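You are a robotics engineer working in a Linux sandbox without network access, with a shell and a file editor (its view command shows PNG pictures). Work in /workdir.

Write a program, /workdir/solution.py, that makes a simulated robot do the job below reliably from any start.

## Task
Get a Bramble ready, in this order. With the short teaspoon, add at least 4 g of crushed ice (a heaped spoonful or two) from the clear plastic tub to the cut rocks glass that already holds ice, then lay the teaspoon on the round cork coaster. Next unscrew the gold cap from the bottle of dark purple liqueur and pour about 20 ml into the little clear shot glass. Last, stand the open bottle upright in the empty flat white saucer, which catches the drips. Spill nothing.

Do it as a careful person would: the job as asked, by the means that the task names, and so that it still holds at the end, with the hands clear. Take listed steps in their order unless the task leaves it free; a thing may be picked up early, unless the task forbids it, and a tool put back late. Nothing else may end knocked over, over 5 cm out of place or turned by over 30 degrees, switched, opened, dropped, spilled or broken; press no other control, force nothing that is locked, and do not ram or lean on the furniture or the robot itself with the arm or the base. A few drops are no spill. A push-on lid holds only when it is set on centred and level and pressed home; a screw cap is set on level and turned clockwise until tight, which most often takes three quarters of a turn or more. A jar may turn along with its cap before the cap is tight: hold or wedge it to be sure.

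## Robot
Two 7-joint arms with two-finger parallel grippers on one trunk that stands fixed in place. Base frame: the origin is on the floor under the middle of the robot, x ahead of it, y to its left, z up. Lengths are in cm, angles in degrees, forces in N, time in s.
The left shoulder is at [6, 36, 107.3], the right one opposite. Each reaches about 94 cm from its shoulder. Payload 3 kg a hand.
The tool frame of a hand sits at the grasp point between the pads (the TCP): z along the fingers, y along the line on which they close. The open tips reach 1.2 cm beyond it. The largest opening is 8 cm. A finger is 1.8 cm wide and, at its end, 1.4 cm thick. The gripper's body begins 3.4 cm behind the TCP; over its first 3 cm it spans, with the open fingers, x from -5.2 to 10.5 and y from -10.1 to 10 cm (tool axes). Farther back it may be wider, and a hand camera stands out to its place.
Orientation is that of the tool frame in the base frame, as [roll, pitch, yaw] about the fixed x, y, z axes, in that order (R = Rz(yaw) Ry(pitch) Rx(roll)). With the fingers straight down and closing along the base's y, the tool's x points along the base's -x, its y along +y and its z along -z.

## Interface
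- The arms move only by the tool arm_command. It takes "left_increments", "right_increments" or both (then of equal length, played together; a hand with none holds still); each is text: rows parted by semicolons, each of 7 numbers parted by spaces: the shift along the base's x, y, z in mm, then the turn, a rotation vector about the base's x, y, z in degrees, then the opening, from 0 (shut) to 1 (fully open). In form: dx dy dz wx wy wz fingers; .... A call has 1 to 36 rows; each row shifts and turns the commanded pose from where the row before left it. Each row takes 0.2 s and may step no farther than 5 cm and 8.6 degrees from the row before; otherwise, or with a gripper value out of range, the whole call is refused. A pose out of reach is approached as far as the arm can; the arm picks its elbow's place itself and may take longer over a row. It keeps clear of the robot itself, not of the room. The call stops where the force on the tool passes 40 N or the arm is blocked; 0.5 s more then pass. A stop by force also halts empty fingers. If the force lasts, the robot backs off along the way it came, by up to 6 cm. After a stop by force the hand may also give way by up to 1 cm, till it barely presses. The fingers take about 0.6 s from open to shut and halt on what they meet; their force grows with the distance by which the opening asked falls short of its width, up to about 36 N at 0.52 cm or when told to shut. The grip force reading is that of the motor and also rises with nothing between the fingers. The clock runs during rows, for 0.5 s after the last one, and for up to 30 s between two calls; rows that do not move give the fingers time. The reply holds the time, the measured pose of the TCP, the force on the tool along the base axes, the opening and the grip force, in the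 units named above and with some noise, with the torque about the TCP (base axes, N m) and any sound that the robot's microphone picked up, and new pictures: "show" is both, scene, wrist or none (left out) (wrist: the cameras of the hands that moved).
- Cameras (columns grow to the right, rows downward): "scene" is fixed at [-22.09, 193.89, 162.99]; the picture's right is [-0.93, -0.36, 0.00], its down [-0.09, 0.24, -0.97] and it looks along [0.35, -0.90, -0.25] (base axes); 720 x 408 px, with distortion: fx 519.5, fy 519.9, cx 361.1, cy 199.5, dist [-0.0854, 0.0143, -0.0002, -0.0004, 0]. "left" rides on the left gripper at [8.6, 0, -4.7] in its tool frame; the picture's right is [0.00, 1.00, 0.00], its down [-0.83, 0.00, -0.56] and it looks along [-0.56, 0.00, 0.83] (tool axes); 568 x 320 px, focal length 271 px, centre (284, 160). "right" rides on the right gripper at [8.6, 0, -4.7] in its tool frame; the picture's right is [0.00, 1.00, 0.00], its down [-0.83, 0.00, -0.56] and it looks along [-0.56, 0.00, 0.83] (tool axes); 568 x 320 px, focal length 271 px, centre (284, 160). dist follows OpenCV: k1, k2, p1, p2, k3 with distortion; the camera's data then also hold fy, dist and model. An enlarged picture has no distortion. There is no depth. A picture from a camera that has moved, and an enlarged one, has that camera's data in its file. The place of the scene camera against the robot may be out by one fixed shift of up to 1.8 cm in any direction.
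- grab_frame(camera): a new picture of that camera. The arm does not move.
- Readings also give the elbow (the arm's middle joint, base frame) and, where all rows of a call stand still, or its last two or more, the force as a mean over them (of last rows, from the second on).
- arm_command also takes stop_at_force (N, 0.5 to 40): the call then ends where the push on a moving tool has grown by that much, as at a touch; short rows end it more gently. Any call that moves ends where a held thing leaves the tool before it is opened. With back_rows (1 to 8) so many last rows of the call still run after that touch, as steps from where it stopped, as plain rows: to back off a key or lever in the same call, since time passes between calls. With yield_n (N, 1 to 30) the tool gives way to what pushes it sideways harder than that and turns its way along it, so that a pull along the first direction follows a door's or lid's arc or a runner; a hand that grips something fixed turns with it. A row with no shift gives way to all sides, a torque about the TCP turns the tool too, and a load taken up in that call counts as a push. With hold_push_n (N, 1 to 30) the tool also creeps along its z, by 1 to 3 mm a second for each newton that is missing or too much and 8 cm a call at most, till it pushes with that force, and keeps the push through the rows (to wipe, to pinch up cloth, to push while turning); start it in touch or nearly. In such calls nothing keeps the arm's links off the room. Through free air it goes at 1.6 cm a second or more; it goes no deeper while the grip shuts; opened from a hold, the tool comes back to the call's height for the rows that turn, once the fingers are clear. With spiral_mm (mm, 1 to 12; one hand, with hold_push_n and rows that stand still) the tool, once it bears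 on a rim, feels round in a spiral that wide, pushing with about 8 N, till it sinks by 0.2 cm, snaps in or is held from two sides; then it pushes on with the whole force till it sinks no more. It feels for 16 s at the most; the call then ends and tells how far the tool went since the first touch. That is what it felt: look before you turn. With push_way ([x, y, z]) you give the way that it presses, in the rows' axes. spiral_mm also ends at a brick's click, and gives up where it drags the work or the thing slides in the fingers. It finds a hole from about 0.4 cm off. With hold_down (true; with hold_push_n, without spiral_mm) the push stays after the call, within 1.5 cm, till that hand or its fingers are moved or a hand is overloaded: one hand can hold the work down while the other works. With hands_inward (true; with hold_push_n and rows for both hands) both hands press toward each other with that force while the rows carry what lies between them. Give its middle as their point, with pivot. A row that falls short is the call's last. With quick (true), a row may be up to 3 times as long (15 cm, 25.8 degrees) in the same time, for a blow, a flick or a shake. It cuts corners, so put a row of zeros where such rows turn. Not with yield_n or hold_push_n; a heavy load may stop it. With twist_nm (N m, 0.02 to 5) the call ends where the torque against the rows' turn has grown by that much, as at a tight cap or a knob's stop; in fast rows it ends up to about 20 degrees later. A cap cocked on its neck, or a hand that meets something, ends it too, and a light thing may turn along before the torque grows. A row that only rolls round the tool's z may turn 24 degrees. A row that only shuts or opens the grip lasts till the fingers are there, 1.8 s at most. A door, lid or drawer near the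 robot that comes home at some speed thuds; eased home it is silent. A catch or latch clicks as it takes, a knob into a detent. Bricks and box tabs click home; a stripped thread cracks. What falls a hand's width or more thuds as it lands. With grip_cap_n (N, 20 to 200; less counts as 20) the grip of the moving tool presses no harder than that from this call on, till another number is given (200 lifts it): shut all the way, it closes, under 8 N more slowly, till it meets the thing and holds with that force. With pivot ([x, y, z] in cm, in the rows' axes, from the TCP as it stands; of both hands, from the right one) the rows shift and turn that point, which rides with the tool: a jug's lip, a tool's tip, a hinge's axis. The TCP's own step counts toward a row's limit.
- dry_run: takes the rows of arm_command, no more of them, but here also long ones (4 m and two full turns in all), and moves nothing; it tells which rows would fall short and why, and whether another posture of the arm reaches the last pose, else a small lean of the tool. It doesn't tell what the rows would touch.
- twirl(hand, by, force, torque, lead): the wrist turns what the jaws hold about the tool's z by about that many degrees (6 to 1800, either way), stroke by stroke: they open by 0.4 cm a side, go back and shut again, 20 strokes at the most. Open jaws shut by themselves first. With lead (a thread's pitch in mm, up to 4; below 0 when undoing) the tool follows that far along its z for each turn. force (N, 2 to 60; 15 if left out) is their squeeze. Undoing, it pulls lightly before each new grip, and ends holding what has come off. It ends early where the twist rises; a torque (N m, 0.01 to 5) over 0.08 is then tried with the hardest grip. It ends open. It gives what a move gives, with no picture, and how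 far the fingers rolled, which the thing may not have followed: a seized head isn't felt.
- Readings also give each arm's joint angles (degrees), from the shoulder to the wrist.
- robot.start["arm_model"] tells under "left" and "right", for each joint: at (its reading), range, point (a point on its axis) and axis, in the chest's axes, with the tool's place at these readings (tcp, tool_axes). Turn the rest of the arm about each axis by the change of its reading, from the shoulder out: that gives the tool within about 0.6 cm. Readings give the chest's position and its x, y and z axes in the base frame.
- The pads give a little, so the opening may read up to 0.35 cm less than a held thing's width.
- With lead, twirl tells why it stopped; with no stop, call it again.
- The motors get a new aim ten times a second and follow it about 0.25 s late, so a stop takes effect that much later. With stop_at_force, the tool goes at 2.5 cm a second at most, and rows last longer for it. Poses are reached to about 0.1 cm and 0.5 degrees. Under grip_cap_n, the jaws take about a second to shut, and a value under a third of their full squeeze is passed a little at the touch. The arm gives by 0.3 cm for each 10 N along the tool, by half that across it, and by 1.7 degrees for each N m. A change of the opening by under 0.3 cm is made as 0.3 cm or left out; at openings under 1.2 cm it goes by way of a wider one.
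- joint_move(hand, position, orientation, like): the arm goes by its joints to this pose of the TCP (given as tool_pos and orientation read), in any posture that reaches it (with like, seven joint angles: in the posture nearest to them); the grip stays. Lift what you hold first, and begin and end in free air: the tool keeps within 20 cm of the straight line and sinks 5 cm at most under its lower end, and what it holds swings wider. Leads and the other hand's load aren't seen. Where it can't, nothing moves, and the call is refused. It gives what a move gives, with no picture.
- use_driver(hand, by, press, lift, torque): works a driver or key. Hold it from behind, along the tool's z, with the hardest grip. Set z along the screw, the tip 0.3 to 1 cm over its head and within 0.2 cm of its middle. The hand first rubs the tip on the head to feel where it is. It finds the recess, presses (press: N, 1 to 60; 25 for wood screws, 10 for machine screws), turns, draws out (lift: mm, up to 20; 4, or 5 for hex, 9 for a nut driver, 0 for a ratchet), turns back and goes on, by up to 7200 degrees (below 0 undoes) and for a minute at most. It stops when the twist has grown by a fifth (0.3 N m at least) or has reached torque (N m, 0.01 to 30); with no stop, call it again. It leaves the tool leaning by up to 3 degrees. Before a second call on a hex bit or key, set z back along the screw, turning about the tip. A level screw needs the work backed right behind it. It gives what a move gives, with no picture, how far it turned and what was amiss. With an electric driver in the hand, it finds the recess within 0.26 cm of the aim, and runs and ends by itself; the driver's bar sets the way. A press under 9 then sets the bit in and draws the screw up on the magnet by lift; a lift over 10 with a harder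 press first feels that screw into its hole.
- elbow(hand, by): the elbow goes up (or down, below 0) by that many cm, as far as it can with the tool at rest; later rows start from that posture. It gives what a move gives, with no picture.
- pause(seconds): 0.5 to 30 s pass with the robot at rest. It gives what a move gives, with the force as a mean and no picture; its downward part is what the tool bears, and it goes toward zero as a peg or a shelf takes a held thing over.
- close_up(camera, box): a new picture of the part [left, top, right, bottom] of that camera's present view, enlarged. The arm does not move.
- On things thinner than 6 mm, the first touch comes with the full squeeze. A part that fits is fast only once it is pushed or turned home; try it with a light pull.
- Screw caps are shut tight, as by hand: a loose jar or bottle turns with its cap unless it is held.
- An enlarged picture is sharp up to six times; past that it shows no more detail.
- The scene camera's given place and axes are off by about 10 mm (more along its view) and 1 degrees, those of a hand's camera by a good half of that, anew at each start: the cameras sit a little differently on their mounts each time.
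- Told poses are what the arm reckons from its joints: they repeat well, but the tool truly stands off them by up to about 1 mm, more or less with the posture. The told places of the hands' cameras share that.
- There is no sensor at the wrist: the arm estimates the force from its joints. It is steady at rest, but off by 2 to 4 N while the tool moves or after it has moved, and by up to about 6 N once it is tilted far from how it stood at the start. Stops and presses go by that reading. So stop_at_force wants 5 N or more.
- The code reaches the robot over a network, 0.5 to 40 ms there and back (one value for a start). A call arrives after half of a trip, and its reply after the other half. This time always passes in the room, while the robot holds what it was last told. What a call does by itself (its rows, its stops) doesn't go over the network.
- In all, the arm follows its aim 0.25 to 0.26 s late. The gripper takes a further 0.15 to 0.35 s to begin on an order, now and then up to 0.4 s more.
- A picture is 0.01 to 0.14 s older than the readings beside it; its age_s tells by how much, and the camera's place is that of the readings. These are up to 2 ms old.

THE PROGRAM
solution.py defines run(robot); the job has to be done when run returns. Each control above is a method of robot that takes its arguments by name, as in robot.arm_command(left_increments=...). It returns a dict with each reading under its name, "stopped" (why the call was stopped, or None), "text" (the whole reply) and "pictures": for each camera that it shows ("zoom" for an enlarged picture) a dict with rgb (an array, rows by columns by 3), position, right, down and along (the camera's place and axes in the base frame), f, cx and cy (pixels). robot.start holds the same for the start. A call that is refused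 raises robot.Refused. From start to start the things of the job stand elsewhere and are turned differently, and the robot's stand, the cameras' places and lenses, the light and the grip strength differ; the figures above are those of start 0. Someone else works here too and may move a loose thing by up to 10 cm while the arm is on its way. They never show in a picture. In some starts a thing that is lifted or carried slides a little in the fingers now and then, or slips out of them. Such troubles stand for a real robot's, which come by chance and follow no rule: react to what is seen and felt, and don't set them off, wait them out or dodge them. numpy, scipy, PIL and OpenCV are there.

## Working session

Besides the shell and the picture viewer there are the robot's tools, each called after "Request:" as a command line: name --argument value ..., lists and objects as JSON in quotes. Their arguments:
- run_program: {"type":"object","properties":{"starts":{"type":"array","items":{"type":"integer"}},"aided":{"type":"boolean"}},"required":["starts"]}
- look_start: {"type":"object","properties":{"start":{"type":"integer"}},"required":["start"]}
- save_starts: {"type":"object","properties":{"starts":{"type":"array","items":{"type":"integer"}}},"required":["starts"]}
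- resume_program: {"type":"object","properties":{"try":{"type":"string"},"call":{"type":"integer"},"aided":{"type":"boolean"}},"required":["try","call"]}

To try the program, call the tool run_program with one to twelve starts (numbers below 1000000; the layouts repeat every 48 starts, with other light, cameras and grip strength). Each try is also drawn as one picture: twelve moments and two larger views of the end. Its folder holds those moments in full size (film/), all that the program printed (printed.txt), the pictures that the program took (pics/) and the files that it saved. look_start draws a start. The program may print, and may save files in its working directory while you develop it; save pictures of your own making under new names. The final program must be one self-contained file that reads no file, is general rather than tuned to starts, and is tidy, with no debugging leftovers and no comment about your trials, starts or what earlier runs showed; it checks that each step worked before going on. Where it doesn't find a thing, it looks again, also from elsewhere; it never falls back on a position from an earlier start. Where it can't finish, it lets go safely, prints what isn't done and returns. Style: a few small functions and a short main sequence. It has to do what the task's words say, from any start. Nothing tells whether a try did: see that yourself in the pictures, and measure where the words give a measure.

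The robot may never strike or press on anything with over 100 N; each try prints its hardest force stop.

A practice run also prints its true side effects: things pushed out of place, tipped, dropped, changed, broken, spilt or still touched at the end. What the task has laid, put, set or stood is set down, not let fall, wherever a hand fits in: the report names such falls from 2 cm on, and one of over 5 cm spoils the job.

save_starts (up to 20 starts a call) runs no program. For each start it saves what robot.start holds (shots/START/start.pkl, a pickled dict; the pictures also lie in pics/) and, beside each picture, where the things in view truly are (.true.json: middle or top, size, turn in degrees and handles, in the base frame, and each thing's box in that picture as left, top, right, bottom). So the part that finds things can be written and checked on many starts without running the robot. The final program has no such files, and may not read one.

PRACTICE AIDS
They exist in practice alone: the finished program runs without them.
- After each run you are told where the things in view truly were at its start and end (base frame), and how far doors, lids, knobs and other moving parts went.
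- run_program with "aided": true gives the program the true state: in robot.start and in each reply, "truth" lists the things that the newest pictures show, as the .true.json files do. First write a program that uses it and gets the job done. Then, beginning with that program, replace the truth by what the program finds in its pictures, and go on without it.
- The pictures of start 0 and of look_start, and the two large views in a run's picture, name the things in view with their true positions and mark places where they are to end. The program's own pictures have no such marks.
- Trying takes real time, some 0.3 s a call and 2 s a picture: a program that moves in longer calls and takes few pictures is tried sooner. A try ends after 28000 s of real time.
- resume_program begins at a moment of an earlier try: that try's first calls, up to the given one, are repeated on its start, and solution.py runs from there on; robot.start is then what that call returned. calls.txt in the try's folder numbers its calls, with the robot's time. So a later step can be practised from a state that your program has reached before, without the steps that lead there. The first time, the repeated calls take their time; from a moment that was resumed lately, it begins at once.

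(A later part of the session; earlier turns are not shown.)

Request:
run_program --starts '[2,5,6,7,8,9,10,11]' --aided true

```text
start 2: the program ran to its end; ended at 346 s after 302 calls; force stops 0; side effects: none; picture: runs/019_start2/film.png
truly, at the start (base frame, cm): teaspoon middle [59.9, 22.0, 90.7], turned -90.0 degrees; ice tub middle [77.0, 30.0, 94.3], turned 90.0 degrees; cut rocks glass middle [71.2, 9.9, 94.8], turned 172.0 degrees; spare coaster middle [58.8, 42.8, 90.3], turned 101.0 degrees; blackberry liqueur bottle middle [57.2, -6.3, 101.1], turned -95.0 degrees; shot glass middle [69.1, -0.4, 93.0], turned 55.0 degrees; lemon slice dish middle [68.3, -23.8, 90.9], turned 7.0 degrees; lid middle [57.2, -6.3, 111.6], turned -95.0 degrees
truly, at the end (base frame, cm): teaspoon middle [58.5, 43.4, 91.2], turned -61.0 degrees; ice tub middle [77.0, 30.0, 94.3], turned 90.0 degrees; cut rocks glass middle [71.2, 9.9, 94.8], turned 172.0 degrees; spare coaster middle [58.8, 42.9, 90.3], turned 101.0 degrees; blackberry liqueur bottle middle [68.3, -23.5, 101.6], turned -111.0 degrees; shot glass middle [69.1, -0.4, 93.0], turned 55.0 degrees; lemon slice dish middle [68.3, -23.8, 90.9], turned 7.0 degrees
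truly, parts that move: top bar drawer unit drawer slides from 0 (shut) to 475 (open) mm: 0 at the start, 0 to 0 on the way, 0 at the end
= survey 0-53 cpu 25 roc 0.2 coa 0.1 bot 0.1 sho 0.1 sau 0.2 tub 0.1 tea 0.3 board 84
= add_ice 53-143 cpu 10 ice 2.8-6.4 1.28 0.67 1.59 0.61
= uncap 166-224 cpu 3 cap [-0.   0.1 -0.1] 0.87
= pour 245-317 cpu 5 76.0:0 78.8:0 79.8:0 81.8:0 82.4:0 83.6:0 84.2:0 85.0:0 85.6:0 86.4:0 86.4:0 87.0:0 87.0:5 87.0:6 86.9:9 86.9:11 86.9:11 87.4:11 87.3:13 87.4:15 87.4:17 87.4:20 82.7:19
Done: the ice is in, and 19 ml are poured.
end 346 real 748

start 5: the program ran to its end; ended at 330 s after 284 calls; force stops 0; side effects: none; picture: runs/019_start5/film.png
truly, at the start (base frame, cm): teaspoon middle [48.9, 21.9, 90.7], turned 149.0 degrees; ice tub middle [67.0, 20.0, 94.3], turned 90.0 degrees; cut rocks glass middle [64.4, 2.1, 94.8], turned 146.0 degrees; spare coaster middle [58.6, 36.8, 90.3], turned -115.0 degrees; blackberry liqueur bottle middle [50.0, -17.7, 101.1], turned -164.0 degrees; shot glass middle [56.5, -7.9, 93.0], turned -162.0 degrees; lemon slice dish middle [54.8, -42.8, 90.9], turned -60.0 degrees; lid middle [50.0, -17.7, 111.6], turned -164.0 degrees
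truly, at the end (base frame, cm): teaspoon middle [58.9, 37.4, 91.2], turned -100.0 degrees; ice tub middle [67.0, 20.0, 94.3], turned 90.0 degrees; cut rocks glass middle [64.4, 2.1, 94.8], turned 146.0 degrees; spare coaster middle [58.6, 36.8, 90.3], turned -115.0 degrees; blackberry liqueur bottle middle [54.7, -42.5, 101.6], turned 150.0 degrees; shot glass middle [56.5, -7.9, 93.0], turned -162.0 degrees; lemon slice dish middle [54.8, -42.8, 90.9], turned -60.0 degrees; lemon half middle [59.0, -71.5, 94.0], turned -170.0 degrees
truly, parts that move: top bar drawer unit drawer slides from 0 (shut) to 475 (open) mm: 0 at the start, 0 to 0 on the way, 0 at the end
= survey 0-51 cpu 25 roc 0.1 coa 0.3 bot 0.0 sho 0.1 sau 0.2 tub 0.2 tea 0.2 board 86
= add_ice 51-139 cpu 11 ice 2.6-6.6 1.17 0.20 0.90 0.29
= uncap 161-220 cpu 4 cap [-0.1  0.1 -0.2] 0.84
= pour 239-300 cpu 5 86.4:0 86.4:3 86.4:6 86.4:8 86.4:11 86.4:13 86.4:13 86.8:14 86.8:18 82.0:18
Done: the ice is in, and 18 ml are poured.
end 330 real 736

start 6: the program ran to its end; ended at 216 s after 165 calls; force stops 5, the hardest at 58 N; side effects: teaspoon is still touched; picture: runs/019_start6/film.png
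truly, at the start (base frame, cm): teaspoon middle [49.7, 23.7, 90.7], turned 117.0 degrees; ice tub middle [67.0, 30.0, 94.3], turned 90.0 degrees; cut rocks glass middle [65.2, 7.8, 94.8], turned -54.0 degrees; spare coaster middle [58.7, 49.2, 90.3], turned -10.0 degrees; blackberry liqueur bottle middle [69.4, -28.1, 101.1], turned 163.0 degrees; shot glass middle [54.0, 4.5, 93.0], turned 100.0 degrees; lemon slice dish middle [59.3, -10.2, 90.9], turned 106.0 degrees; lid middle [69.4, -28.1, 111.6], turned 163.0 degrees; stemmed bell jigger middle [88.5, 42.3, 97.3], turned 90.0 degrees; steel shaker middle [84.5, -22.5, 99.8], turned 90.0 degrees; spirit measure middle [79.5, -12.5, 95.4], turned 90.0 degrees; blackberry middle [78.1, 55.1, 92.4], turned -72.0 degrees; bar spoon middle [76.6, -29.5, 91.4], turned 91.0 degrees
truly, at the end (base frame, cm): teaspoon middle [62.5, 33.9, 99.3], turned -110.0 degrees; ice tub middle [66.8, 30.1, 94.3], turned 90.0 degrees; cut rocks glass middle [65.2, 7.8, 94.8], turned -54.0 degrees; spare coaster middle [58.7, 49.2, 90.3], turned -10.0 degrees; blackberry liqueur bottle middle [69.4, -28.1, 101.1], turned 163.0 degrees; shot glass middle [54.0, 4.5, 93.0], turned 100.0 degrees; lemon slice dish middle [59.3, -10.2, 90.9], turned 106.0 degrees; blackberry middle [78.1, 55.1, 92.4], turned -72.0 degrees; blackberry middle [80.5, 53.7, 92.4], turned -30.0 degrees; stemmed bell jigger middle [88.5, 42.3, 97.3], turned 90.0 degrees; blackberry middle [78.1, 57.9, 92.4], turned -141.0 degrees; blackberry middle [80.5, 56.5, 92.4], turned 150.0 degrees; berry bowl middle [80.5, 56.5, 92.4], turned 90.0 degrees; blackberry middle [82.9, 55.1, 92.5], turned 39.0 degrees; blackberry middle [80.5, 59.3, 92.4], turned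 150.0 degrees; bar mat middle [88.8, 23.0, 90.5], turned 90.0 degrees
7] -> [48.9 29.8 90.7] yaw 94.0 94.0 tilt 18 t 100.0 102.7
  refit empty bowl False off [0.1 0.1 0. ] 18 -> [0.1 0.1 0. ] 18 w 0.57 shot 19
  refit empty bowl False off [0.1 0.2 0. ] 20 -> [0.1 0.2 0. ] 20 w 0.57 shot 25
  sight tub left True miss 14.1/89 ['0.56', '0.64'] shot 26 t 165.4
Setback: the left arm has no clear way.
  stop: arm_command stopped in row 5 (left hand): the force on the tool passed its limit at 57 N (the readings are from after the stop); the commanded pose is now the measured one t 175.9 ['put_aside', 'set_down', 'follow']
Setback: the left arm did not get there: stopped in row 5 (left hand): the force on the tool passed its limit at 57 N (the readings are from after the stop); the commanded pose is now the measured one.
  stop: arm_command stopped in row 5 (left hand): the force on the tool passed its limit at 58 N (the readings are from after the stop); the commanded pose is now the measured one t 185.6 ['put_aside', 'set_down', 'follow']
Setback: the left arm did not get there: stopped in row 5 (left hand): the force on the tool passed its limit at 58 N (the readings are from after the stop); the commanded pose is now the measured one.
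  stop: arm_command stopped in row 5 (left hand): the force on the tool passed its limit at 45 N (the readings are from after the stop); the commanded pose is now the measured one t 195.3 ['put_aside', 'set_down', 'follow']
Setback: the left arm did not get there: stopped in row 5 (left hand): the force on the tool passed its limit at 45 N (the readings are from after the stop); the commanded pose is now the measured one.
  stop: arm_command stopped in row 5 (left hand): the force on the tool passed its limit at 45 N (the readings are from after the stop); the commanded pose is now the measured one t 204.7 ['put_aside', 'set_down', 'follow']
Setback: the left arm did not get there: stopped in row 5 (left hand): the force on the tool passed its limit at 45 N (the readings are from after the stop); the commanded pose is now the measured one.
= add_ice 50-205 cpu 36 ice 3.0-6.6 1.61 0.48 0.38 0.39 0.37 0.40
  stop: arm_command stopped in row 5 (left hand): the force on the tool passed its limit at 45 N (the readings are from after the stop); the commanded pose is now the measured one t 214.1 ['put_aside', 'set_down', 'follow']
Not done: adding the ice, laying the teaspoon on the coaster, unscrewing the cap, putting the cap down, pouring the liqueur, standing the bottle in the saucer.
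end 216 real 438

start 7: the program ran to its end; ended at 181 s after 147 calls; force stops 5, the hardest at 55 N; side effects: ice tub is still touched; teaspoon is still touched; picture: runs/019_start7/film.png
truly, at the start (base frame, cm): teaspoon middle [55.2, 21.4, 90.7], turned -140.0 degrees; ice tub middle [72.0, 30.0, 94.3], turned 90.0 degrees; cut rocks glass middle [71.4, 4.9, 94.8], turned -22.0 degrees; spare coaster middle [56.9, 36.1, 90.3], turned 85.0 degrees; blackberry liqueur bottle middle [65.0, -34.9, 101.1], turned 64.0 degrees; shot glass middle [57.4, -1.2, 93.0], turned 88.0 degrees; lemon slice dish middle [63.5, -18.7, 90.9], turned 123.0 degrees; lid middle [65.0, -34.9, 111.6], turned 64.0 degrees
truly, at the end (base frame, cm): teaspoon middle [67.8, 38.2, 98.8], turned -89.0 degrees; ice tub middle [72.2, 30.2, 94.3], turned 89.0 degrees; cut rocks glass middle [71.4, 4.9, 94.8], turned -22.0 degrees; spare coaster middle [56.9, 36.1, 90.3], turned 85.0 degrees; blackberry liqueur bottle middle [65.0, -34.9, 101.1], turned 64.0 degrees; lemon slice dish middle [63.5, -18.7, 90.9], turned 123.0 degrees; stemmed bell jigger middle [93.5, 42.3, 97.3], turned 90.0 degrees; bar mat middle [93.8, 23.0, 90.5], turned 90.0 degrees; ice scoop middle [97.3, 27.9, 93.3], turned -96.0 degrees; bar mat middle [94.0, 68.3, 90.5], turned 90.0 degrees; lemon half middle [58.0, -70.0, 94.0], turned 140.0 degrees
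= survey 0-51 cpu 24 roc 0.0 coa 0.1 bot 0.1 sho 0.0 sau 0.1 tub 0.3 tea 0.2 board 85
  sight tub left False miss 0.1/0 ['0.42', '0.44'] shot 16 t 83.4
  sight tub left False miss 0.0/0 ['0.37', '0.45'] shot 19 t 103.9
  sight tub left True miss 12.7/89 ['0.60', '0.67'] shot 24 t 134.3
Setback: the left arm has no clear way.
  stop: arm_command stopped in row 5 (left hand): the force on the tool passed its limit at 53 N (the readings are from after the stop); the commanded pose is now the measured one t 144.1 ['put_aside', 'set_down', 'follow']
Setback: the left arm did not get there: stopped in row 5 (left hand): the force on the tool passed its limit at 53 N (the readings are from after the stop); the commanded pose is now the measured one.
  stop: arm_command stopped in row 5 (left hand): the force on the tool passed its limit at 54 N (the readings are from after the stop); the commanded pose is now the measured one t 152.0 ['put_aside', 'set_down', 'follow']
Setback: the left arm did not get there: stopped in row 5 (left hand): the force on the tool passed its limit at 54 N (the readings are from after the stop); the commanded pose is now the measured one.
  stop: arm_command stopped in row 5 (left hand): the force on the tool passed its limit at 46 N (the readings are from after the stop); the commanded pose is now the measured one t 161.0 ['put_aside', 'set_down', 'follow']
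Setback: the left arm did not get there: stopped in row 5 (left hand): the force on the tool passed its limit at 46 N (the readings are from after the stop); the commanded pose is now the measured one.
  stop: arm_command stopped in row 5 (left hand): the force on the tool passed its limit at 55 N (the readings are from after the stop); the commanded pose is now the measured one t 169.9 ['put_aside', 'set_down', 'follow']
Setback: the left arm did not get there: stopped in row 5 (left hand): the force on the tool passed its limit at 55 N (the readings are from after the stop); the commanded pose is now the measured one.
= add_ice 51-170 cpu 22 ice 2.2-6.0 1.07 0.19 0.19 0.25 0.24 0.24
  stop: arm_command stopped in row 5 (left hand): the force on the tool passed its limit at 46 N (the readings are from after the stop); the commanded pose is now the measured one t 178.9 ['put_aside', 'set_down', 'follow']
Not done: adding the ice, laying the teaspoon on the coaster, unscrewing the cap, putting the cap down, pouring the liqueur, standing the bottle in the saucer.
end 180 real 373

start 8: the program ran to its end; ended at 464 s after 413 calls; force stops 0; side effects: none; picture: runs/019_start8/film.png
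truly, at the start (base frame, cm): teaspoon middle [46.9, -29.2, 90.7], turned -168.0 degrees; ice tub middle [65.0, -36.8, 94.3], turned 45.0 degrees; cut rocks glass middle [47.7, -46.3, 94.8], turned 54.0 degrees; spare coaster middle [63.1, -14.2, 90.3], turned -33.0 degrees; blackberry liqueur bottle middle [25.2, -52.3, 101.1], turned -161.0 degrees; shot glass middle [37.2, -44.1, 93.0], turned -124.0 degrees; lemon slice dish middle [9.0, -83.3, 90.9], turned -159.0 degrees; lid middle [25.2, -52.3, 111.6], turned -161.0 degrees; spirit measure middle [43.8, -75.7, 95.4], turned 45.0 degrees; steel shaker middle [40.3, -86.3, 99.8], turned 45.0 degrees
truly, at the end (base frame, cm): teaspoon middle [63.2, -13.7, 91.2], turned -101.0 degrees; ice tub middle [65.0, -36.8, 94.3], turned 45.0 degrees; cut rocks glass middle [47.7, -46.3, 94.8], turned 54.0 degrees; spare coaster middle [63.1, -14.2, 90.3], turned -33.0 degrees; blackberry liqueur bottle middle [9.4, -83.8, 101.6], turned 80.0 degrees; shot glass middle [37.2, -44.1, 93.0], turned -124.0 degrees; lemon slice dish middle [9.0, -83.3, 90.9], turned -159.0 degrees; spirit measure middle [43.8, -75.7, 95.4], turned 45.0 degrees; steel shaker middle [40.3, -86.3, 99.8], turned 45.0 degrees
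= survey 0-57 cpu 23 roc 0.4 coa 0.2 bot 0.1 sho 0.1 sau 0.1 tub 0.4 tea 0.4 board 85
  ** MOVED teaspoon [ 46.9 -29.2  90.7] -> [ 52.1 -26.8  90.7] yaw -168.0 -169.0 tilt 17 t 73.0 75.8
  ** MOVED teaspoon [ 52.1 -26.8  90.7] -> [ 55.9 -25.1  90.7] yaw -169.0 -168.0 tilt 18 t 75.8 78.8
  stop: arm_command stopped in row 5 (right hand): the held thing left the tool; the commanded pose is now the measured one t 101.7 ['add_ice', 'take_spoon', 'follow']
Setback: the right arm did not get there: stopped in row 5 (right hand): the held thing left the tool; the commanded pose is now the measured one.
= add_ice 57-235 cpu 31 ice 2.6-6.4 ice 2.8-6.6 1.18 0.28 1.22 0.29
  refit empty bowl True off [-0.9  0.1 -0.2] 5 -> [ 0. -0. -0.] 1 w 0.56 shot 37
= uncap 258-322 cpu 2 cap [-0.1  0.2  0. ] 0.87
= pour 342-431 cpu 6 86.2:0 86.2:5 86.2:9 86.2:11 86.2:13 86.2:14 86.2:16 86.2:18 86.2:18 81.7:17 81.7:17 81.7:17 82.3:17 82.3:18 82.3:17 82.9:17 82.9:17 82.9:17 83.5:17 83.5:17 83.5:17 84.1:17 84.1:17 84.1:17 84.7:17 84.7:17 84.7:17 85.3:17 85.3:17 85.3:17 85.3:17 86.0:17 86.0:17 86.0:17 86.6:17 86.6:22 81.7:19
Done: the ice is in, and 19 ml are poured.
end 464 real 993

start 9: the program ran to its end; ended at 386 s after 313 calls; force stops 0; side effects: none; picture: runs/019_start9/film.png
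truly, at the start (base frame, cm): teaspoon middle [61.6, 29.8, 90.7], turned 148.0 degrees; ice tub middle [77.0, 25.0, 94.3], turned 90.0 degrees; cut rocks glass middle [72.2, 3.7, 94.8], turned 178.0 degrees; spare coaster middle [69.5, 43.7, 90.3], turned -93.0 degrees; blackberry liqueur bottle middle [58.2, -16.5, 101.1], turned -162.0 degrees; shot glass middle [69.8, -6.3, 93.0], turned -101.0 degrees; lemon slice dish middle [61.2, -46.2, 90.9], turned 59.0 degrees; lid middle [58.2, -16.5, 111.6], turned -162.0 degrees; spirit measure middle [89.5, -17.5, 95.4], turned 90.0 degrees; steel shaker middle [94.5, -27.5, 99.8], turned 90.0 degrees
truly, at the end (base frame, cm): teaspoon middle [69.4, 44.2, 91.2], turned -80.0 degrees; ice tub middle [77.0, 25.0, 94.3], turned 90.0 degrees; cut rocks glass middle [72.2, 3.7, 94.8], turned 178.0 degrees; spare coaster middle [69.5, 43.6, 90.3], turned -93.0 degrees; blackberry liqueur bottle middle [61.2, -45.6, 101.6], turned 151.0 degrees; shot glass middle [69.8, -6.3, 93.0], turned -101.0 degrees; lemon slice dish middle [61.2, -46.2, 90.9], turned 59.0 degrees
truly, parts that move: top bar drawer unit drawer slides from 0 (shut) to 475 (open) mm: 0 at the start, 0 to 0 on the way, 0 at the end
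= survey 0-50 cpu 23 roc 0.1 coa 0.0 bot 0.2 sho 0.1 sau 0.1 tub 0.2 tea 0.1 board 84
= add_ice 50-177 cpu 17 ice 2.6-6.4 1.48 0.28 1.32 0.35
= uncap 200-268 cpu 3 cap [-0.1 -0.  -0.1] 0.84
= pour 285-353 cpu 5 87.0:0 87.5:0 87.4:4 87.4:6 87.4:8 87.4:7 87.9:12 87.9:14 87.9:16 87.9:18 87.9:20 83.2:20
Done: the ice is in, and 20 ml are poured.
end 386 real 784

start 10: the program ran to its end; ended at 460 s after 325 calls; force stops 0; side effects: none; picture: runs/019_start10/film.png
truly, at the start (base frame, cm): teaspoon middle [59.3, 21.4, 90.7], turned -121.0 degrees; ice tub middle [77.0, 25.0, 94.3], turned 90.0 degrees; cut rocks glass middle [75.9, 6.5, 94.8], turned -127.0 degrees; spare coaster middle [61.7, 39.7, 90.3], turned -66.0 degrees; blackberry liqueur bottle middle [78.9, -35.7, 101.1], turned -19.0 degrees; shot glass middle [70.3, -11.4, 93.0], turned -82.0 degrees; lemon slice dish middle [60.3, -46.3, 90.9], turned 109.0 degrees; lid middle [78.9, -35.7, 111.6], turned -19.0 degrees
truly, at the end (base frame, cm): teaspoon middle [61.6, 40.5, 91.2], turned -80.0 degrees; ice tub middle [77.0, 25.0, 94.3], turned 90.0 degrees; cut rocks glass middle [75.9, 6.5, 94.8], turned -127.0 degrees; spare coaster middle [61.7, 39.7, 90.3], turned -66.0 degrees; blackberry liqueur bottle middle [68.0, -23.0, 101.1], turned 22.0 degrees; shot glass middle [70.3, -11.4, 93.0], turned -82.0 degrees; lemon slice dish middle [60.3, -46.3, 90.9], turned 109.0 degrees
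truly, parts that move: top bar drawer unit drawer slides from 0 (shut) to 475 (open) mm: 0 at the start, 0 to 0 on the way, 0 at the end
= survey 0-52 cpu 24 roc 0.1 coa 0.2 bot 0.1 sho 0.3 sau 0.1 tub 0.2 tea 0.1 board 85
= add_ice 52-181 cpu 16 ice 2.6-6.6 1.48 0.30 1.52 0.29
= uncap 205-268 cpu 3 cap [ 0.  -0.3 -0.3] 0.80
  sight shot glass left False miss 0.3/0 ['0.29', '0.45'] shot 39 t 310.1
Setback: the shot glass is not under the bottle.
  sight shot glass left False miss 0.2/0 ['0.32', '0.45'] shot 41 t 340.1
Setback: the shot glass is not under the bottle.
  sight shot glass left False miss 0.2/0 ['0.32', '0.46'] shot 43 t 368.9
Setback: the shot glass is not under the bottle.
  sight shot glass left False miss 0.3/0 ['0.30', '0.45'] shot 45 t 398.9
Setback: the shot glass is not under the bottle.
  sight shot glass left False miss 0.2/0 ['0.34', '0.46'] shot 47 t 430.9
Setback: the shot glass is not under the bottle.
= pour 286-441 cpu 19
Not done: pouring the liqueur, standing the bottle in the saucer.
end 460 real 779

start 11: the program ran to its end; ended at 156 s after 157 calls; force stops 0; side effects: none; picture: runs/019_start11/film.png
truly, at the start (base frame, cm): teaspoon middle [53.0, 10.8, 90.7], turned 109.0 degrees; ice tub middle [72.0, 20.0, 94.3], turned 90.0 degrees; cut rocks glass middle [68.2, -4.4, 94.8], turned 164.0 degrees; spare coaster middle [59.9, 36.7, 90.3], turned 90.0 degrees; blackberry liqueur bottle middle [70.3, -19.1, 101.1], turned 57.0 degrees; shot glass middle [57.6, -12.5, 93.0], turned 145.0 degrees; lemon slice dish middle [64.1, -35.6, 90.9], turned -118.0 degrees; lid middle [70.3, -19.1, 111.6], turned 57.0 degrees
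truly, at the end (base frame, cm): teaspoon middle [59.9, 12.1, 90.7], turned 112.0 degrees; ice tub middle [72.0, 20.0, 94.3], turned 90.0 degrees; cut rocks glass middle [68.2, -4.4, 94.8], turned 164.0 degrees; spare coaster middle [59.9, 36.7, 90.3], turned 90.0 degrees; blackberry liqueur bottle middle [70.3, -19.1, 101.1], turned 57.0 degrees; shot glass middle [57.6, -12.5, 93.0], turned 145.0 degrees; lemon slice dish middle [64.1, -35.6, 90.9], turned -118.0 degrees
truly, parts that move: cat's switch slides from 0 (shut) to 8 (open) mm: 0 at the start, 0 to 0 on the way, 0 at the end
  sight teaspoon left True miss 1.6/5 ['0.07', '0.51'] shot 8 t 49.4
= survey 0-49 cpu 22 roc 0.0 coa 0.3 bot 0.1 sho 0.2 sau 0.1 tub 0.2 tea 1.6 board 83
  ** MOVED teaspoon [53.  10.8 90.7] -> [59.6 12.  90.7] yaw 109.0 111.0 tilt 18 t 73.2 75.7
  sight teaspoon left True miss 0.9/4 ['0.07', '0.55'] shot 14 t 75.7
Setback: the left arm has no clear way.
Setback: the left arm has no clear way.
Setback: the left arm has no clear way.
Setback: the left arm has no clear way.
Setback: the left arm has no clear way.
= add_ice 49-150 cpu 14 ice 2.8-6.6 ice 3.0-6.6 ice 2.8-6.6 ice 2.6-6.4 ice 2.8-6.4
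Not done: adding the ice, laying the teaspoon on the coaster, unscrewing the cap, putting the cap down, pouring the liqueur, standing the bottle in the saucer.
end 156 real 255
```

```bash
cd /workdir && wc -l dev/*.py && cat dev/p1_motion.py
```

```text
    49 dev/base0.py
    61 dev/base1.py
    14 dev/data.py
    13 dev/devrun.py
    21 dev/e1.py
    24 dev/e2.py
    39 dev/e3.py
    31 dev/e4.py
    27 dev/e5.py
    39 dev/e6.py
    28 dev/e7.py
    20 dev/e8.py
     5 dev/e9.py
    14 dev/io_.py
    39 dev/kin.py
    80 dev/mock.py
   415 dev/p1_motion.py
    74 dev/p2_camera.py
   199 dev/p2b_vision.py
   142 dev/p2c_looks.py
   467 dev/p3_job.py
    84 dev/spy.py
    36 dev/stub.py
    86 dev/stub_vision.py
    35 dev/trace.py
  2042 total
"""Get a Bramble ready: spoon ice into the rocks glass, then pour a shot of liqueur.

Lengths are in cm and angles in degrees, in the base frame. A pose is (position, axes),
a path is a list of poses, and a thing's place on the counter is (x, y, yaw).
"""
from contextlib import suppress
from itertools import product

import cv2
import numpy as np
from scipy.optimize import least_squares
from scipy.spatial.distance import cdist
from scipy.spatial.transform import Rotation

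COUNTER = 90.0
TRAVEL_HEIGHT = 33.0
LEAST_BEND = 20.0
UP = np.array([0.0, 0.0, 1.0])

# Half length, half width, corner radius and height of each thing.
SHAPES = {
    "tub": (8.9, 6.3, 2.3, 8.6),
    "rocks glass": (4.1, 4.1, 4.1, 9.6),
    "teaspoon": (7.0, 1.45, 1.45, 1.4),
    "coaster": (5.0, 5.0, 5.0, 0.6),
    "bottle": (3.0, 3.0, 3.0, 22.6),
    "shot glass": (2.5, 2.5, 2.5, 6.0),
    "saucer": (6.8, 6.8, 6.8, 1.8),
    "cap": (1.55, 1.55, 1.55, 2.0),
}

# The hand camera's place and its right, down and along axes, in the tool frame.
CAMERA_PLACE = np.array([8.6, 0.0, -4.7])
CAMERA_AXES = np.array([[0.0, 1.0, 0.0], [-0.827, 0.0, -0.562], [-0.562, 0.0, 0.827]])

# Balls (x, y, z, radius) in the tool frame that cover the gripper's body, camera and wrist.
HAND_BALLS = np.array(
    [(x, y, -4.5, 1.0) for x in (-0.9, 0.9) for y in np.linspace(-9.2, 9.2, 9)]
    + [(0, y, -7.6, 3.2 - abs(y) / 12) for y in np.linspace(-7.8, 7.8, 7)]
    + [(-3.6, 0, -5.6, 2.0), (8.4, 0, -5.6, 2.1), (5, 0, -7.5, 1.2), (5, 5, -13, 2.8)]
    + [(0, 0, z, 5.2) for z in (-13, -17, -21, -25)])
NO_BALLS = np.zeros((0, 4))

# Balls that cover what is carried, about the middle of its foot.
LOAD_BALLS = {
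    "teaspoon": np.array([(5.6, 0, 1.2, 1.3), (3.7, 0, 1.2, 1.3)] + [(x, 0, 1.1 + x / 8, 0.5) for x in range(-7, 3)]),
    "bottle": np.array([(0, 0, z, 3.0) for z in (3, 5.5, 8, 10.5, 12.5)] + [(0, 0, z, 1.45) for z in (17, 19, 21)]
                       + [(2.2 * np.cos(a), 2.2 * np.sin(a), 0.8, 0.9) for a in np.arange(8) * np.pi / 4]),
    "cap": np.array([(0, 0, 1.0, 1.6)]),
}

# Elbow-up postures from which the inverse kinematics sets out, one for each way of the wrist.
POSTURES = np.array([(0, 10, 0, 100, j5, 70, j7) for j5 in (-100, 0, 100) for j7 in (-150, -45, 60)], float)


class Setback(Exception):
    """A step did not go as it should."""


# ---------------------------------------------------------------- geometry

def spin(axis, angle):
    return Rotation.from_rotvec(np.multiply.outer(angle, np.asarray(axis, float)), degrees=True).as_matrix()


def toward(heading):
    return np.array([np.cos(np.radians(heading)), np.sin(np.radians(heading)), 0.0])


def bearing(vector):
    return np.degrees(np.arctan2(vector[1], vector[0]))


def swing(a, b):
    """The smaller angle between two headings."""
    return abs((a - b + 180) % 360 - 180)


def over(place, height=0.0):
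    return np.array([place[0], place[1], COUNTER + height])


def apart(a, b):
    return np.hypot(a[0] - b[0], a[1] - b[1])


def raised(pose, by):
    return pose[0] + by * UP, pose[1]


def placed(balls, position, axes):
    """Balls given in a frame's own axes, for one or many poses of that frame."""
    centres = position[..., None, :] + balls[:, :3] @ np.swapaxes(axes, -1, -2)
    return np.concatenate([centres, np.broadcast_to(balls[:, 3:], (*centres.shape[:-1], 1))], -1)


def tool_axes(heading, lean):
    """The camera's side faces the heading; the fingers swing that way from straight down by lean."""
    return spin(UP, heading) @ spin((0, 1, 0), -lean) @ np.diag([1.0, -1.0, -1.0])


def view_pose(point, distance, heading, down):
    """The camera looks along the heading and down at the point, which shows clear of the fingers."""
    axes = tool_axes(heading + 180, down - 63)
    sight = np.cos(np.radians(down)) * toward(heading) - np.sin(np.radians(down)) * UP
    return point - distance * sight - axes @ CAMERA_PLACE, axes


def gaps(balls, blocks):
    """The distance from each ball to the nearest block. The tub counts by its sloping wall only."""
    least = np.full(balls.shape[:-1], 99.0)
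    for name, (x, y, yaw), (length, width, corner, height) in blocks:
        local = np.abs((balls[..., :2] - (x, y)) @ spin(UP, yaw)[:2, :2]) - (length - corner, width - corner)
        side = np.linalg.norm(np.maximum(local, 0), axis=-1) + np.minimum(local.max(-1), 0) - corner
        top = balls[..., 2] - COUNTER - height
        if name == "tub":
            side = np.maximum(side, -side - 0.8 + 0.1 * np.minimum(top, 0))
        gap = np.hypot(np.maximum(side, 0), np.maximum(top, 0)) + np.minimum(np.maximum(side, top), 0)
        least = np.minimum(least, gap - balls[..., 3])
    return least


# ---------------------------------------------------------------- the arms

class Linkage:
    """Kinematics of one arm, for many postures at once."""

    def __init__(self, start, name):
        model, chest = start["arm_model"][name], np.array(start["chest axes"])
        self.zero = np.array(model["at"])
        self.low, self.high = np.array(model["range"]).T
        self.low[3] = LEAST_BEND
        self.points = np.array(model["point"]) @ chest + start["chest position"]
        self.axes = np.array(model["axis"]) @ chest
        self.tcp = np.array(model["tcp"]) @ chest + start["chest position"]
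        self.tool = Rotation.from_matrix((np.array(model["tool_axes"]) @ chest).T).as_matrix()

    def forward(self, q):
        """The tool's position and axes, the joints' points, and the Jacobian (30 cm weigh as a radian)."""
        turn, shift, points, axes = np.tile(np.eye(3), (len(q), 1, 1)), np.zeros((len(q), 3)), [], []
        for j in range(7):
            points.append(turn @ self.points[j] + shift)
            axes.append(turn @ self.axes[j])
            turn = turn @ spin(self.axes[j], q[:, j] - self.zero[j])
            shift = points[j] - turn @ self.points[j]
        tcp, points, axes = turn @ self.tcp + shift, np.stack(points, 1), np.stack(axes, 1)
        jacobian = np.concatenate([np.cross(axes, tcp[:, None] - points) / 30, axes], 2).transpose(0, 2, 1)
        return tcp, turn @ self.tool, points, jacobian

    def solve(self, q, position, axes, rounds, power):
        """The postures near q that reach the poses, and whether they do.

        The elbow gives way to keep the joints from their limits: only near them if the power is high.
        """
        for left in range(rounds, -1, -1):
            tcp, tool, _, jacobian = self.forward(q)
            twist = Rotation.from_matrix(axes @ tool.transpose(0, 2, 1)).as_rotvec()
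            error = np.concatenate([(position - tcp) / 30, twist], 1)[..., None]
            if left == 0:
                return q, np.linalg.norm(error[..., 0], axis=1) < 0.01
            drift = -0.3 * (left > 2) * ((2 * q - self.low - self.high) / (self.high - self.low))[..., None] ** power
            back = jacobian.transpose(0, 2, 1)
            step = (drift + back @ np.linalg.solve(jacobian @ back + 0.002 * np.eye(6), error - jacobian @ drift))[..., 0]
            step /= np.maximum(1, np.abs(step).max(1, keepdims=True) / 0.4)
            q = np.clip(q + np.degrees(step), self.low, self.high)


class Arm:
    """One arm with its gripper and camera."""

    def __init__(self, bar, name):
        self.bar, self.name = bar, name
        self.linkage = Linkage(bar.robot.start, name)
        self.shoulder = self.linkage.points[0]
        self.opening = 1.0
        self.held, self.hold = None, None
        self.camera_error = np.zeros(6)

    def read(self, what):
        return np.array(self.bar.reading[f"{self.name}_{what}"], float)

    @property
    def other(self):
        return next(arm for arm in self.bar.arms if arm is not self)

    @property
    def pose(self):
        return self.read("tool_pos"), Rotation.from_euler("xyz", self.read("orientation"), degrees=True).as_matrix()

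    @property
    def load_pose(self):
        position, axes = self.pose
        return position + axes @ self.hold[0], axes @ self.hold[1]

    @property
    def load_place(self):
        position, axes = self.load_pose
        return position[0], position[1], bearing(axes[:, 0])

    def forget_load(self):
        """Record that the load has left the hand, and is on the counter below it."""
        self.bar.places[self.held], self.held = self.load_place, None

    def note_load(self, name, position, axes):
        """Record that the hand holds this thing, which has this pose now."""
        tcp, tool = self.pose
        self.held, self.hold = name, (tool.T @ (position - tcp), tool.T @ axes)
        self.bar.places.pop(name, None)

    def carrying(self, position, axes, point=(0, 0, 0)):
        """The tool's pose that gives the load these axes and brings a point of it to the position."""
        tool = axes @ self.hold[1].T
        return position - axes @ point - tool @ self.hold[0], tool

    def aloft(self, pose):
        """A pose at travelling height over this one, drawn in if it is far from the shoulder."""
        position, axes = pose
        wrist = position - 20 * axes[:, 2]
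        inward = max(0.0, apart(wrist, self.shoulder) - 64) * toward(bearing(self.shoulder - wrist))
        return over(position + inward, max(TRAVEL_HEIGHT, position[2] - COUNTER)), axes

    def riding(self):
        """Balls in the tool frame that cover the hand, the fingers and the load, in that order."""
        half = self.read("width") / 2
        fingers = [(0, side * (half + r - 0.3), z, r) for side in (-1, 1) for z, r in ((0.2, 1.0), (-2.0, 1.4))]
        return np.concatenate([HAND_BALLS, fingers, placed(LOAD_BALLS[self.held], *self.hold) if self.held else NO_BALLS])

    def balls(self, q=None):
        """Balls that cover the forearm and all that rides on it, in these postures or the present one."""
        tcp, tool, points, jacobian = self.linkage.forward(self.read("joint angles")[None] if q is None else q)
        wrist, elbow = points[:, 5], points[:, 3]
        centres = np.stack([wrist + 8 * jacobian[:, 3:, 5]] + [wrist + t * (elbow - wrist) for t in np.linspace(0, 1, 5)], 1)
        forearm = np.dstack([centres, np.broadcast_to((5, 6, 7.5, 7.5, 7, 7), centres.shape[:2])])
        return np.concatenate([forearm, placed(self.riding(), tcp, tool)], 1)

    def strain(self, q, blocks, others):
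        """How near postures come to a collision, a joint's limit or a singularity; inf if too near."""
        balls = self.balls(q)
        body = balls[:, :6 + len(HAND_BALLS)]
        room = np.minimum(gaps(balls, blocks).min(1), (body[..., 2] - body[..., 3]).min(1) - COUNTER)
        elbowroom = (cdist(balls[..., :3].reshape(-1, 3), others[:, :3]) - others[:, 3]).min(1).reshape(len(q), -1)
        play = np.minimum(q - self.linkage.low, self.linkage.high - q).min(1)
        jacobian = self.linkage.forward(q)[3]
        agility = np.sqrt(np.abs(np.linalg.eigvalsh(jacobian @ jacobian.transpose(0, 2, 1))[:, 0]))
        ease = np.stack([room / 2.5, (elbowroom - balls[..., 3]).min(1) / 8, play / 30, agility / 0.3])
        return np.where(ease.min(0) > 0.12, (np.log(np.clip(ease, 0.1, 1)) ** 2).sum(0) + (q[:, 2] / 80) ** 4, np.inf)

    def rehearse(self, positions, axes, cost, jump, blocks, others):
        """Follow paths in thought: the cheapest one's index and its postures, or None if all fail."""
        here = self.read("joint angles")
        seeds = np.vstack([here, POSTURES]) if jump else here[None]
        index, q = np.repeat(np.arange(len(cost)), len(seeds)), np.tile(seeds, (len(cost), 1))
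        cost = cost[index]
        if jump:
            q, reached = self.linkage.solve(q, positions[index, 0], axes[index, 0], 22, power=3)
            cost = cost + np.where(reached, np.abs(q - here).sum(1) / 1500 + (q[:, 2] / 150) ** 2, np.inf)
            for share in np.linspace(1, 0.125, 8):
                cost = cost + (0.5 if share == 1 else 0.05) * self.strain(here + share * (q - here), blocks, others)
        trail = q[:, None]
        for k in range(1, positions.shape[1]):
            shift = positions[:, k] - positions[:, k - 1]
            twist = Rotation.from_matrix(axes[:, k] @ axes[:, k - 1].transpose(0, 2, 1)).as_rotvec()
            steps = int(max(np.linalg.norm(shift, axis=1).max() / 4, np.linalg.norm(twist, axis=1).max() / 0.3)) + 1
            for share in np.arange(1, steps + 1) / steps:
                clear = np.isfinite(cost)
                index, q, cost, trail = index[clear], q[clear], cost[clear], trail[clear]
                if not len(q):
                    return None
                turned = Rotation.from_rotvec(share * twist[index]).as_matrix() @ axes[index, k - 1]
                q, reached = self.linkage.solve(q, positions[index, k - 1] + share * shift[index], turned, 5, power=7)
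                cost = cost + np.where(reached, self.strain(q, blocks, others), np.inf) * 2 / steps / positions.shape[1]
            trail = np.concatenate([trail, q[:, None]], 1)
        best = np.argmin(cost)
        return (index[best], trail[best]) if np.isfinite(cost[best]) else None

    def plan(self, paths, dislike=0.0, skip=(), jump=True, others=None):
        """Choose an easy, clear path of little dislike: its index and the postures along it, or None.

        With jump the arm goes by its joints to a pose above the path, else in a straight line.
        """
        if not paths:
            return None
        blocks, others = self.bar.blocks(skip), self.other.balls()[0] if others is None else others
        paths = [[self.aloft(path[0]) if jump else self.pose] + path for path in paths]
        positions, axes = (np.array([[pose[part] for pose in path] for path in paths]) for part in (0, 1))
        room = gaps(placed(self.riding(), positions[:, 1:], axes[:, 1:]), blocks).min((1, 2))
        dislike = np.where(room > 0.3, dislike + np.maximum(0, 1 - room / 2.5) ** 2, np.inf)
        order, batch = np.argsort(dislike)[:np.isfinite(dislike).sum()], 50 if jump else 400
        for first in range(0, len(order), batch):
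            some = order[first:first + batch]
            found = self.rehearse(positions[some], axes[some], dislike[some], jump, blocks, others)
            if found:
                return some[found[0]], found[1]
        return None

    def act(self, control, **arguments):
        """Use one of the robot's controls; returns why it stopped early, if it did."""
        self.bar.reading = getattr(self.bar.robot, control)(**arguments)
        return self.bar.reading["stopped"]

    def increments(self, rows):
        text = "; ".join(" ".join(f"{value:.3f}" for value in (*row, self.opening)) for row in rows)
        return {f"{self.name}_increments": text}

    def legs(self, path, start=None):
        """The shift (mm) and turn that lead to each pose of the path in turn, from the start or the present pose."""
        return [np.r_[10 * (to[0] - at[0]), Rotation.from_matrix(to[1] @ at[1].T).as_rotvec(degrees=True)]
                for at, to in zip([start or self.pose] + path, path)]

    def can_follow(self, path):
        count = 36 // len(path)
        reply = self.bar.robot.dry_run(**self.increments(np.repeat(self.legs(path), count, axis=0) / count))
        return "row " not in str(reply.get(f"{self.name} hand would fall short"))

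    def play(self, rows, **stops):
        for first in range(0, len(rows), 36):
            if self.act("arm_command", **self.increments(rows[first:first + 36]), **stops):
                return self.bar.reading["stopped"]
        return None

    def follow(self, path, pace=4.0, **stops):
        """Go through the poses in straight lines, by pace cm a row at the most."""
        rows, (position, axes) = [], path[-1]
        for leg in self.legs(path):
            count = int(max(np.linalg.norm(leg[:3]) / 10 / pace, np.linalg.norm(leg[3:]) / min(8, 2 + 2 * pace))) + 1
            rows += [leg / count] * count
        stopped = self.play(rows, **stops)
        if stopped or np.linalg.norm(self.pose[0] - position) > 0.8 or np.trace(axes @ self.pose[1].T) < 2.997:
            raise Setback(f"the {self.name} arm did not get there: {stopped or 'it fell short'}")

    def grip(self, opening):
        self.opening = opening
        self.play([np.zeros(6)])

    def rise(self):
        if self.pose[0][2] < COUNTER + TRAVEL_HEIGHT - 3:
            paths = [[raised(self.pose, lift), self.aloft(self.pose)] for lift in (12, 6, 1)]
            plan = next(self.straight_way(paths), None)
            self.follow(paths[plan[0]] if plan else next(filter(self.can_follow, paths), paths[-1]))

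    def reach(self, paths, dislike=0.0, skip=(), others=None):
        """Swing over to the first pose of the easiest clear path, and return that path's index."""
        self.rise()
        dislike = np.zeros(len(paths)) + dislike
        while plan := self.plan(paths, dislike, skip, True, others):
            index, trail = plan
            position, axes = self.aloft(paths[index][0])
            with suppress(self.bar.robot.Refused):
                self.act("joint_move", hand=self.name, position=position.tolist(), like=trail[0].tolist(),
                         orientation=Rotation.from_matrix(axes).as_euler("xyz", degrees=True).tolist())
                if self.can_follow(paths[index]):
                    self.follow(paths[index][:1])
                    return index
            dislike[index] = np.inf
        raise Setback(f"the {self.name} arm has no clear way")

    def straight_way(self, paths, dislike=0.0, skip=()):
        """The clear paths that the arm can follow from where it is, as plans, the easiest first."""
        dislike = np.zeros(len(paths)) + dislike
        while plan := self.plan(paths, dislike, skip, jump=False):
            if self.can_follow(paths[plan[0]]):
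                yield plan
            dislike[plan[0]] = np.inf

    def glide(self, paths, dislike=0.0, skip=(), pace=1.7):
        """Carry a load gently through the first two poses of the easiest clear path; return its index."""
        for index, _ in self.straight_way(paths, dislike, skip):
            self.follow(paths[index][:2], pace)
            return index
        raise Setback(f"the {self.name} arm has no clear way")

    def park(self):
        """Wait high up on the arm's own side."""
        side = np.sign(self.shoulder[1])
        headings = side * np.array([35, 55, 15])
        self.reach([[(over(self.shoulder + 42 * toward(h), 42), tool_axes(h + 180, 0))] for h in headings], [0, 0.3, 0.6])


class Bar:
    """The robot, and what it knows of the counter."""

    def __init__(self, robot):
        self.robot, self.reading = robot, robot.start
        self.arms = [Arm(self, "left"), Arm(self, "right")]
        self.places = {}
        self.edge, self.clutter = None, []
        self.ice_sites, self.spoonfuls, self.depth_poured = [], 0.0, 0.0

    def blocks(self, skip=()):
        return self.clutter + [(name, place, SHAPES[name]) for name, place in self.places.items() if name not in skip]

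    def arm_for(self, name, point):
        """The arm that holds the thing, else the one nearer to the point."""
        return min(self.arms, key=lambda arm: (arm.held != name, apart(arm.shoulder, point)))

    def spot(self, along, depth):
        """The point so far to the right along the counter's front edge, and so far in from it."""
        return over(self.edge) + along * toward(self.edge[2] - 90) + depth * toward(self.edge[2])

    def along_and_depth(self, point):
        return [(over(point) - over(self.edge)) @ toward(self.edge[2] + turn) for turn in (-90, 0)]

    def fence(self, left, right):
        """Keep out of the bar tools at the back of the counter and whatever stands beyond these ends."""
        walls = [(0, 31 + 200, 1.0), (0, 34 + 200, 10.0), (0, 37 + 200, 19.0), (0, 52 + 200, 60.0),
                 (left - 200, 200, 7.0), (right + 200, 200, 2.5), (right + 203, 200, 7.0), (right + 200, 22 + 200, 16.0)]
        self.clutter = [("clutter", (*self.spot(along, depth)[:2], self.edge[2]), (200, 200, 0, height))
                        for along, depth, height in walls]

    def free_spots(self, near, radius, margin):
        """Points on the open counter near a point, with this much room all round."""
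        along, _ = self.along_and_depth(near)
        spots = np.array([self.spot(along + a, d) for a, d in product(np.arange(-radius, radius, 3), np.arange(margin + 1, 30, 3))])
        room = gaps(np.column_stack([spots, np.zeros(len(spots))]), [(n.upper(), p, s) for n, p, s in self.blocks()])
        return list(spots[room > margin])
```

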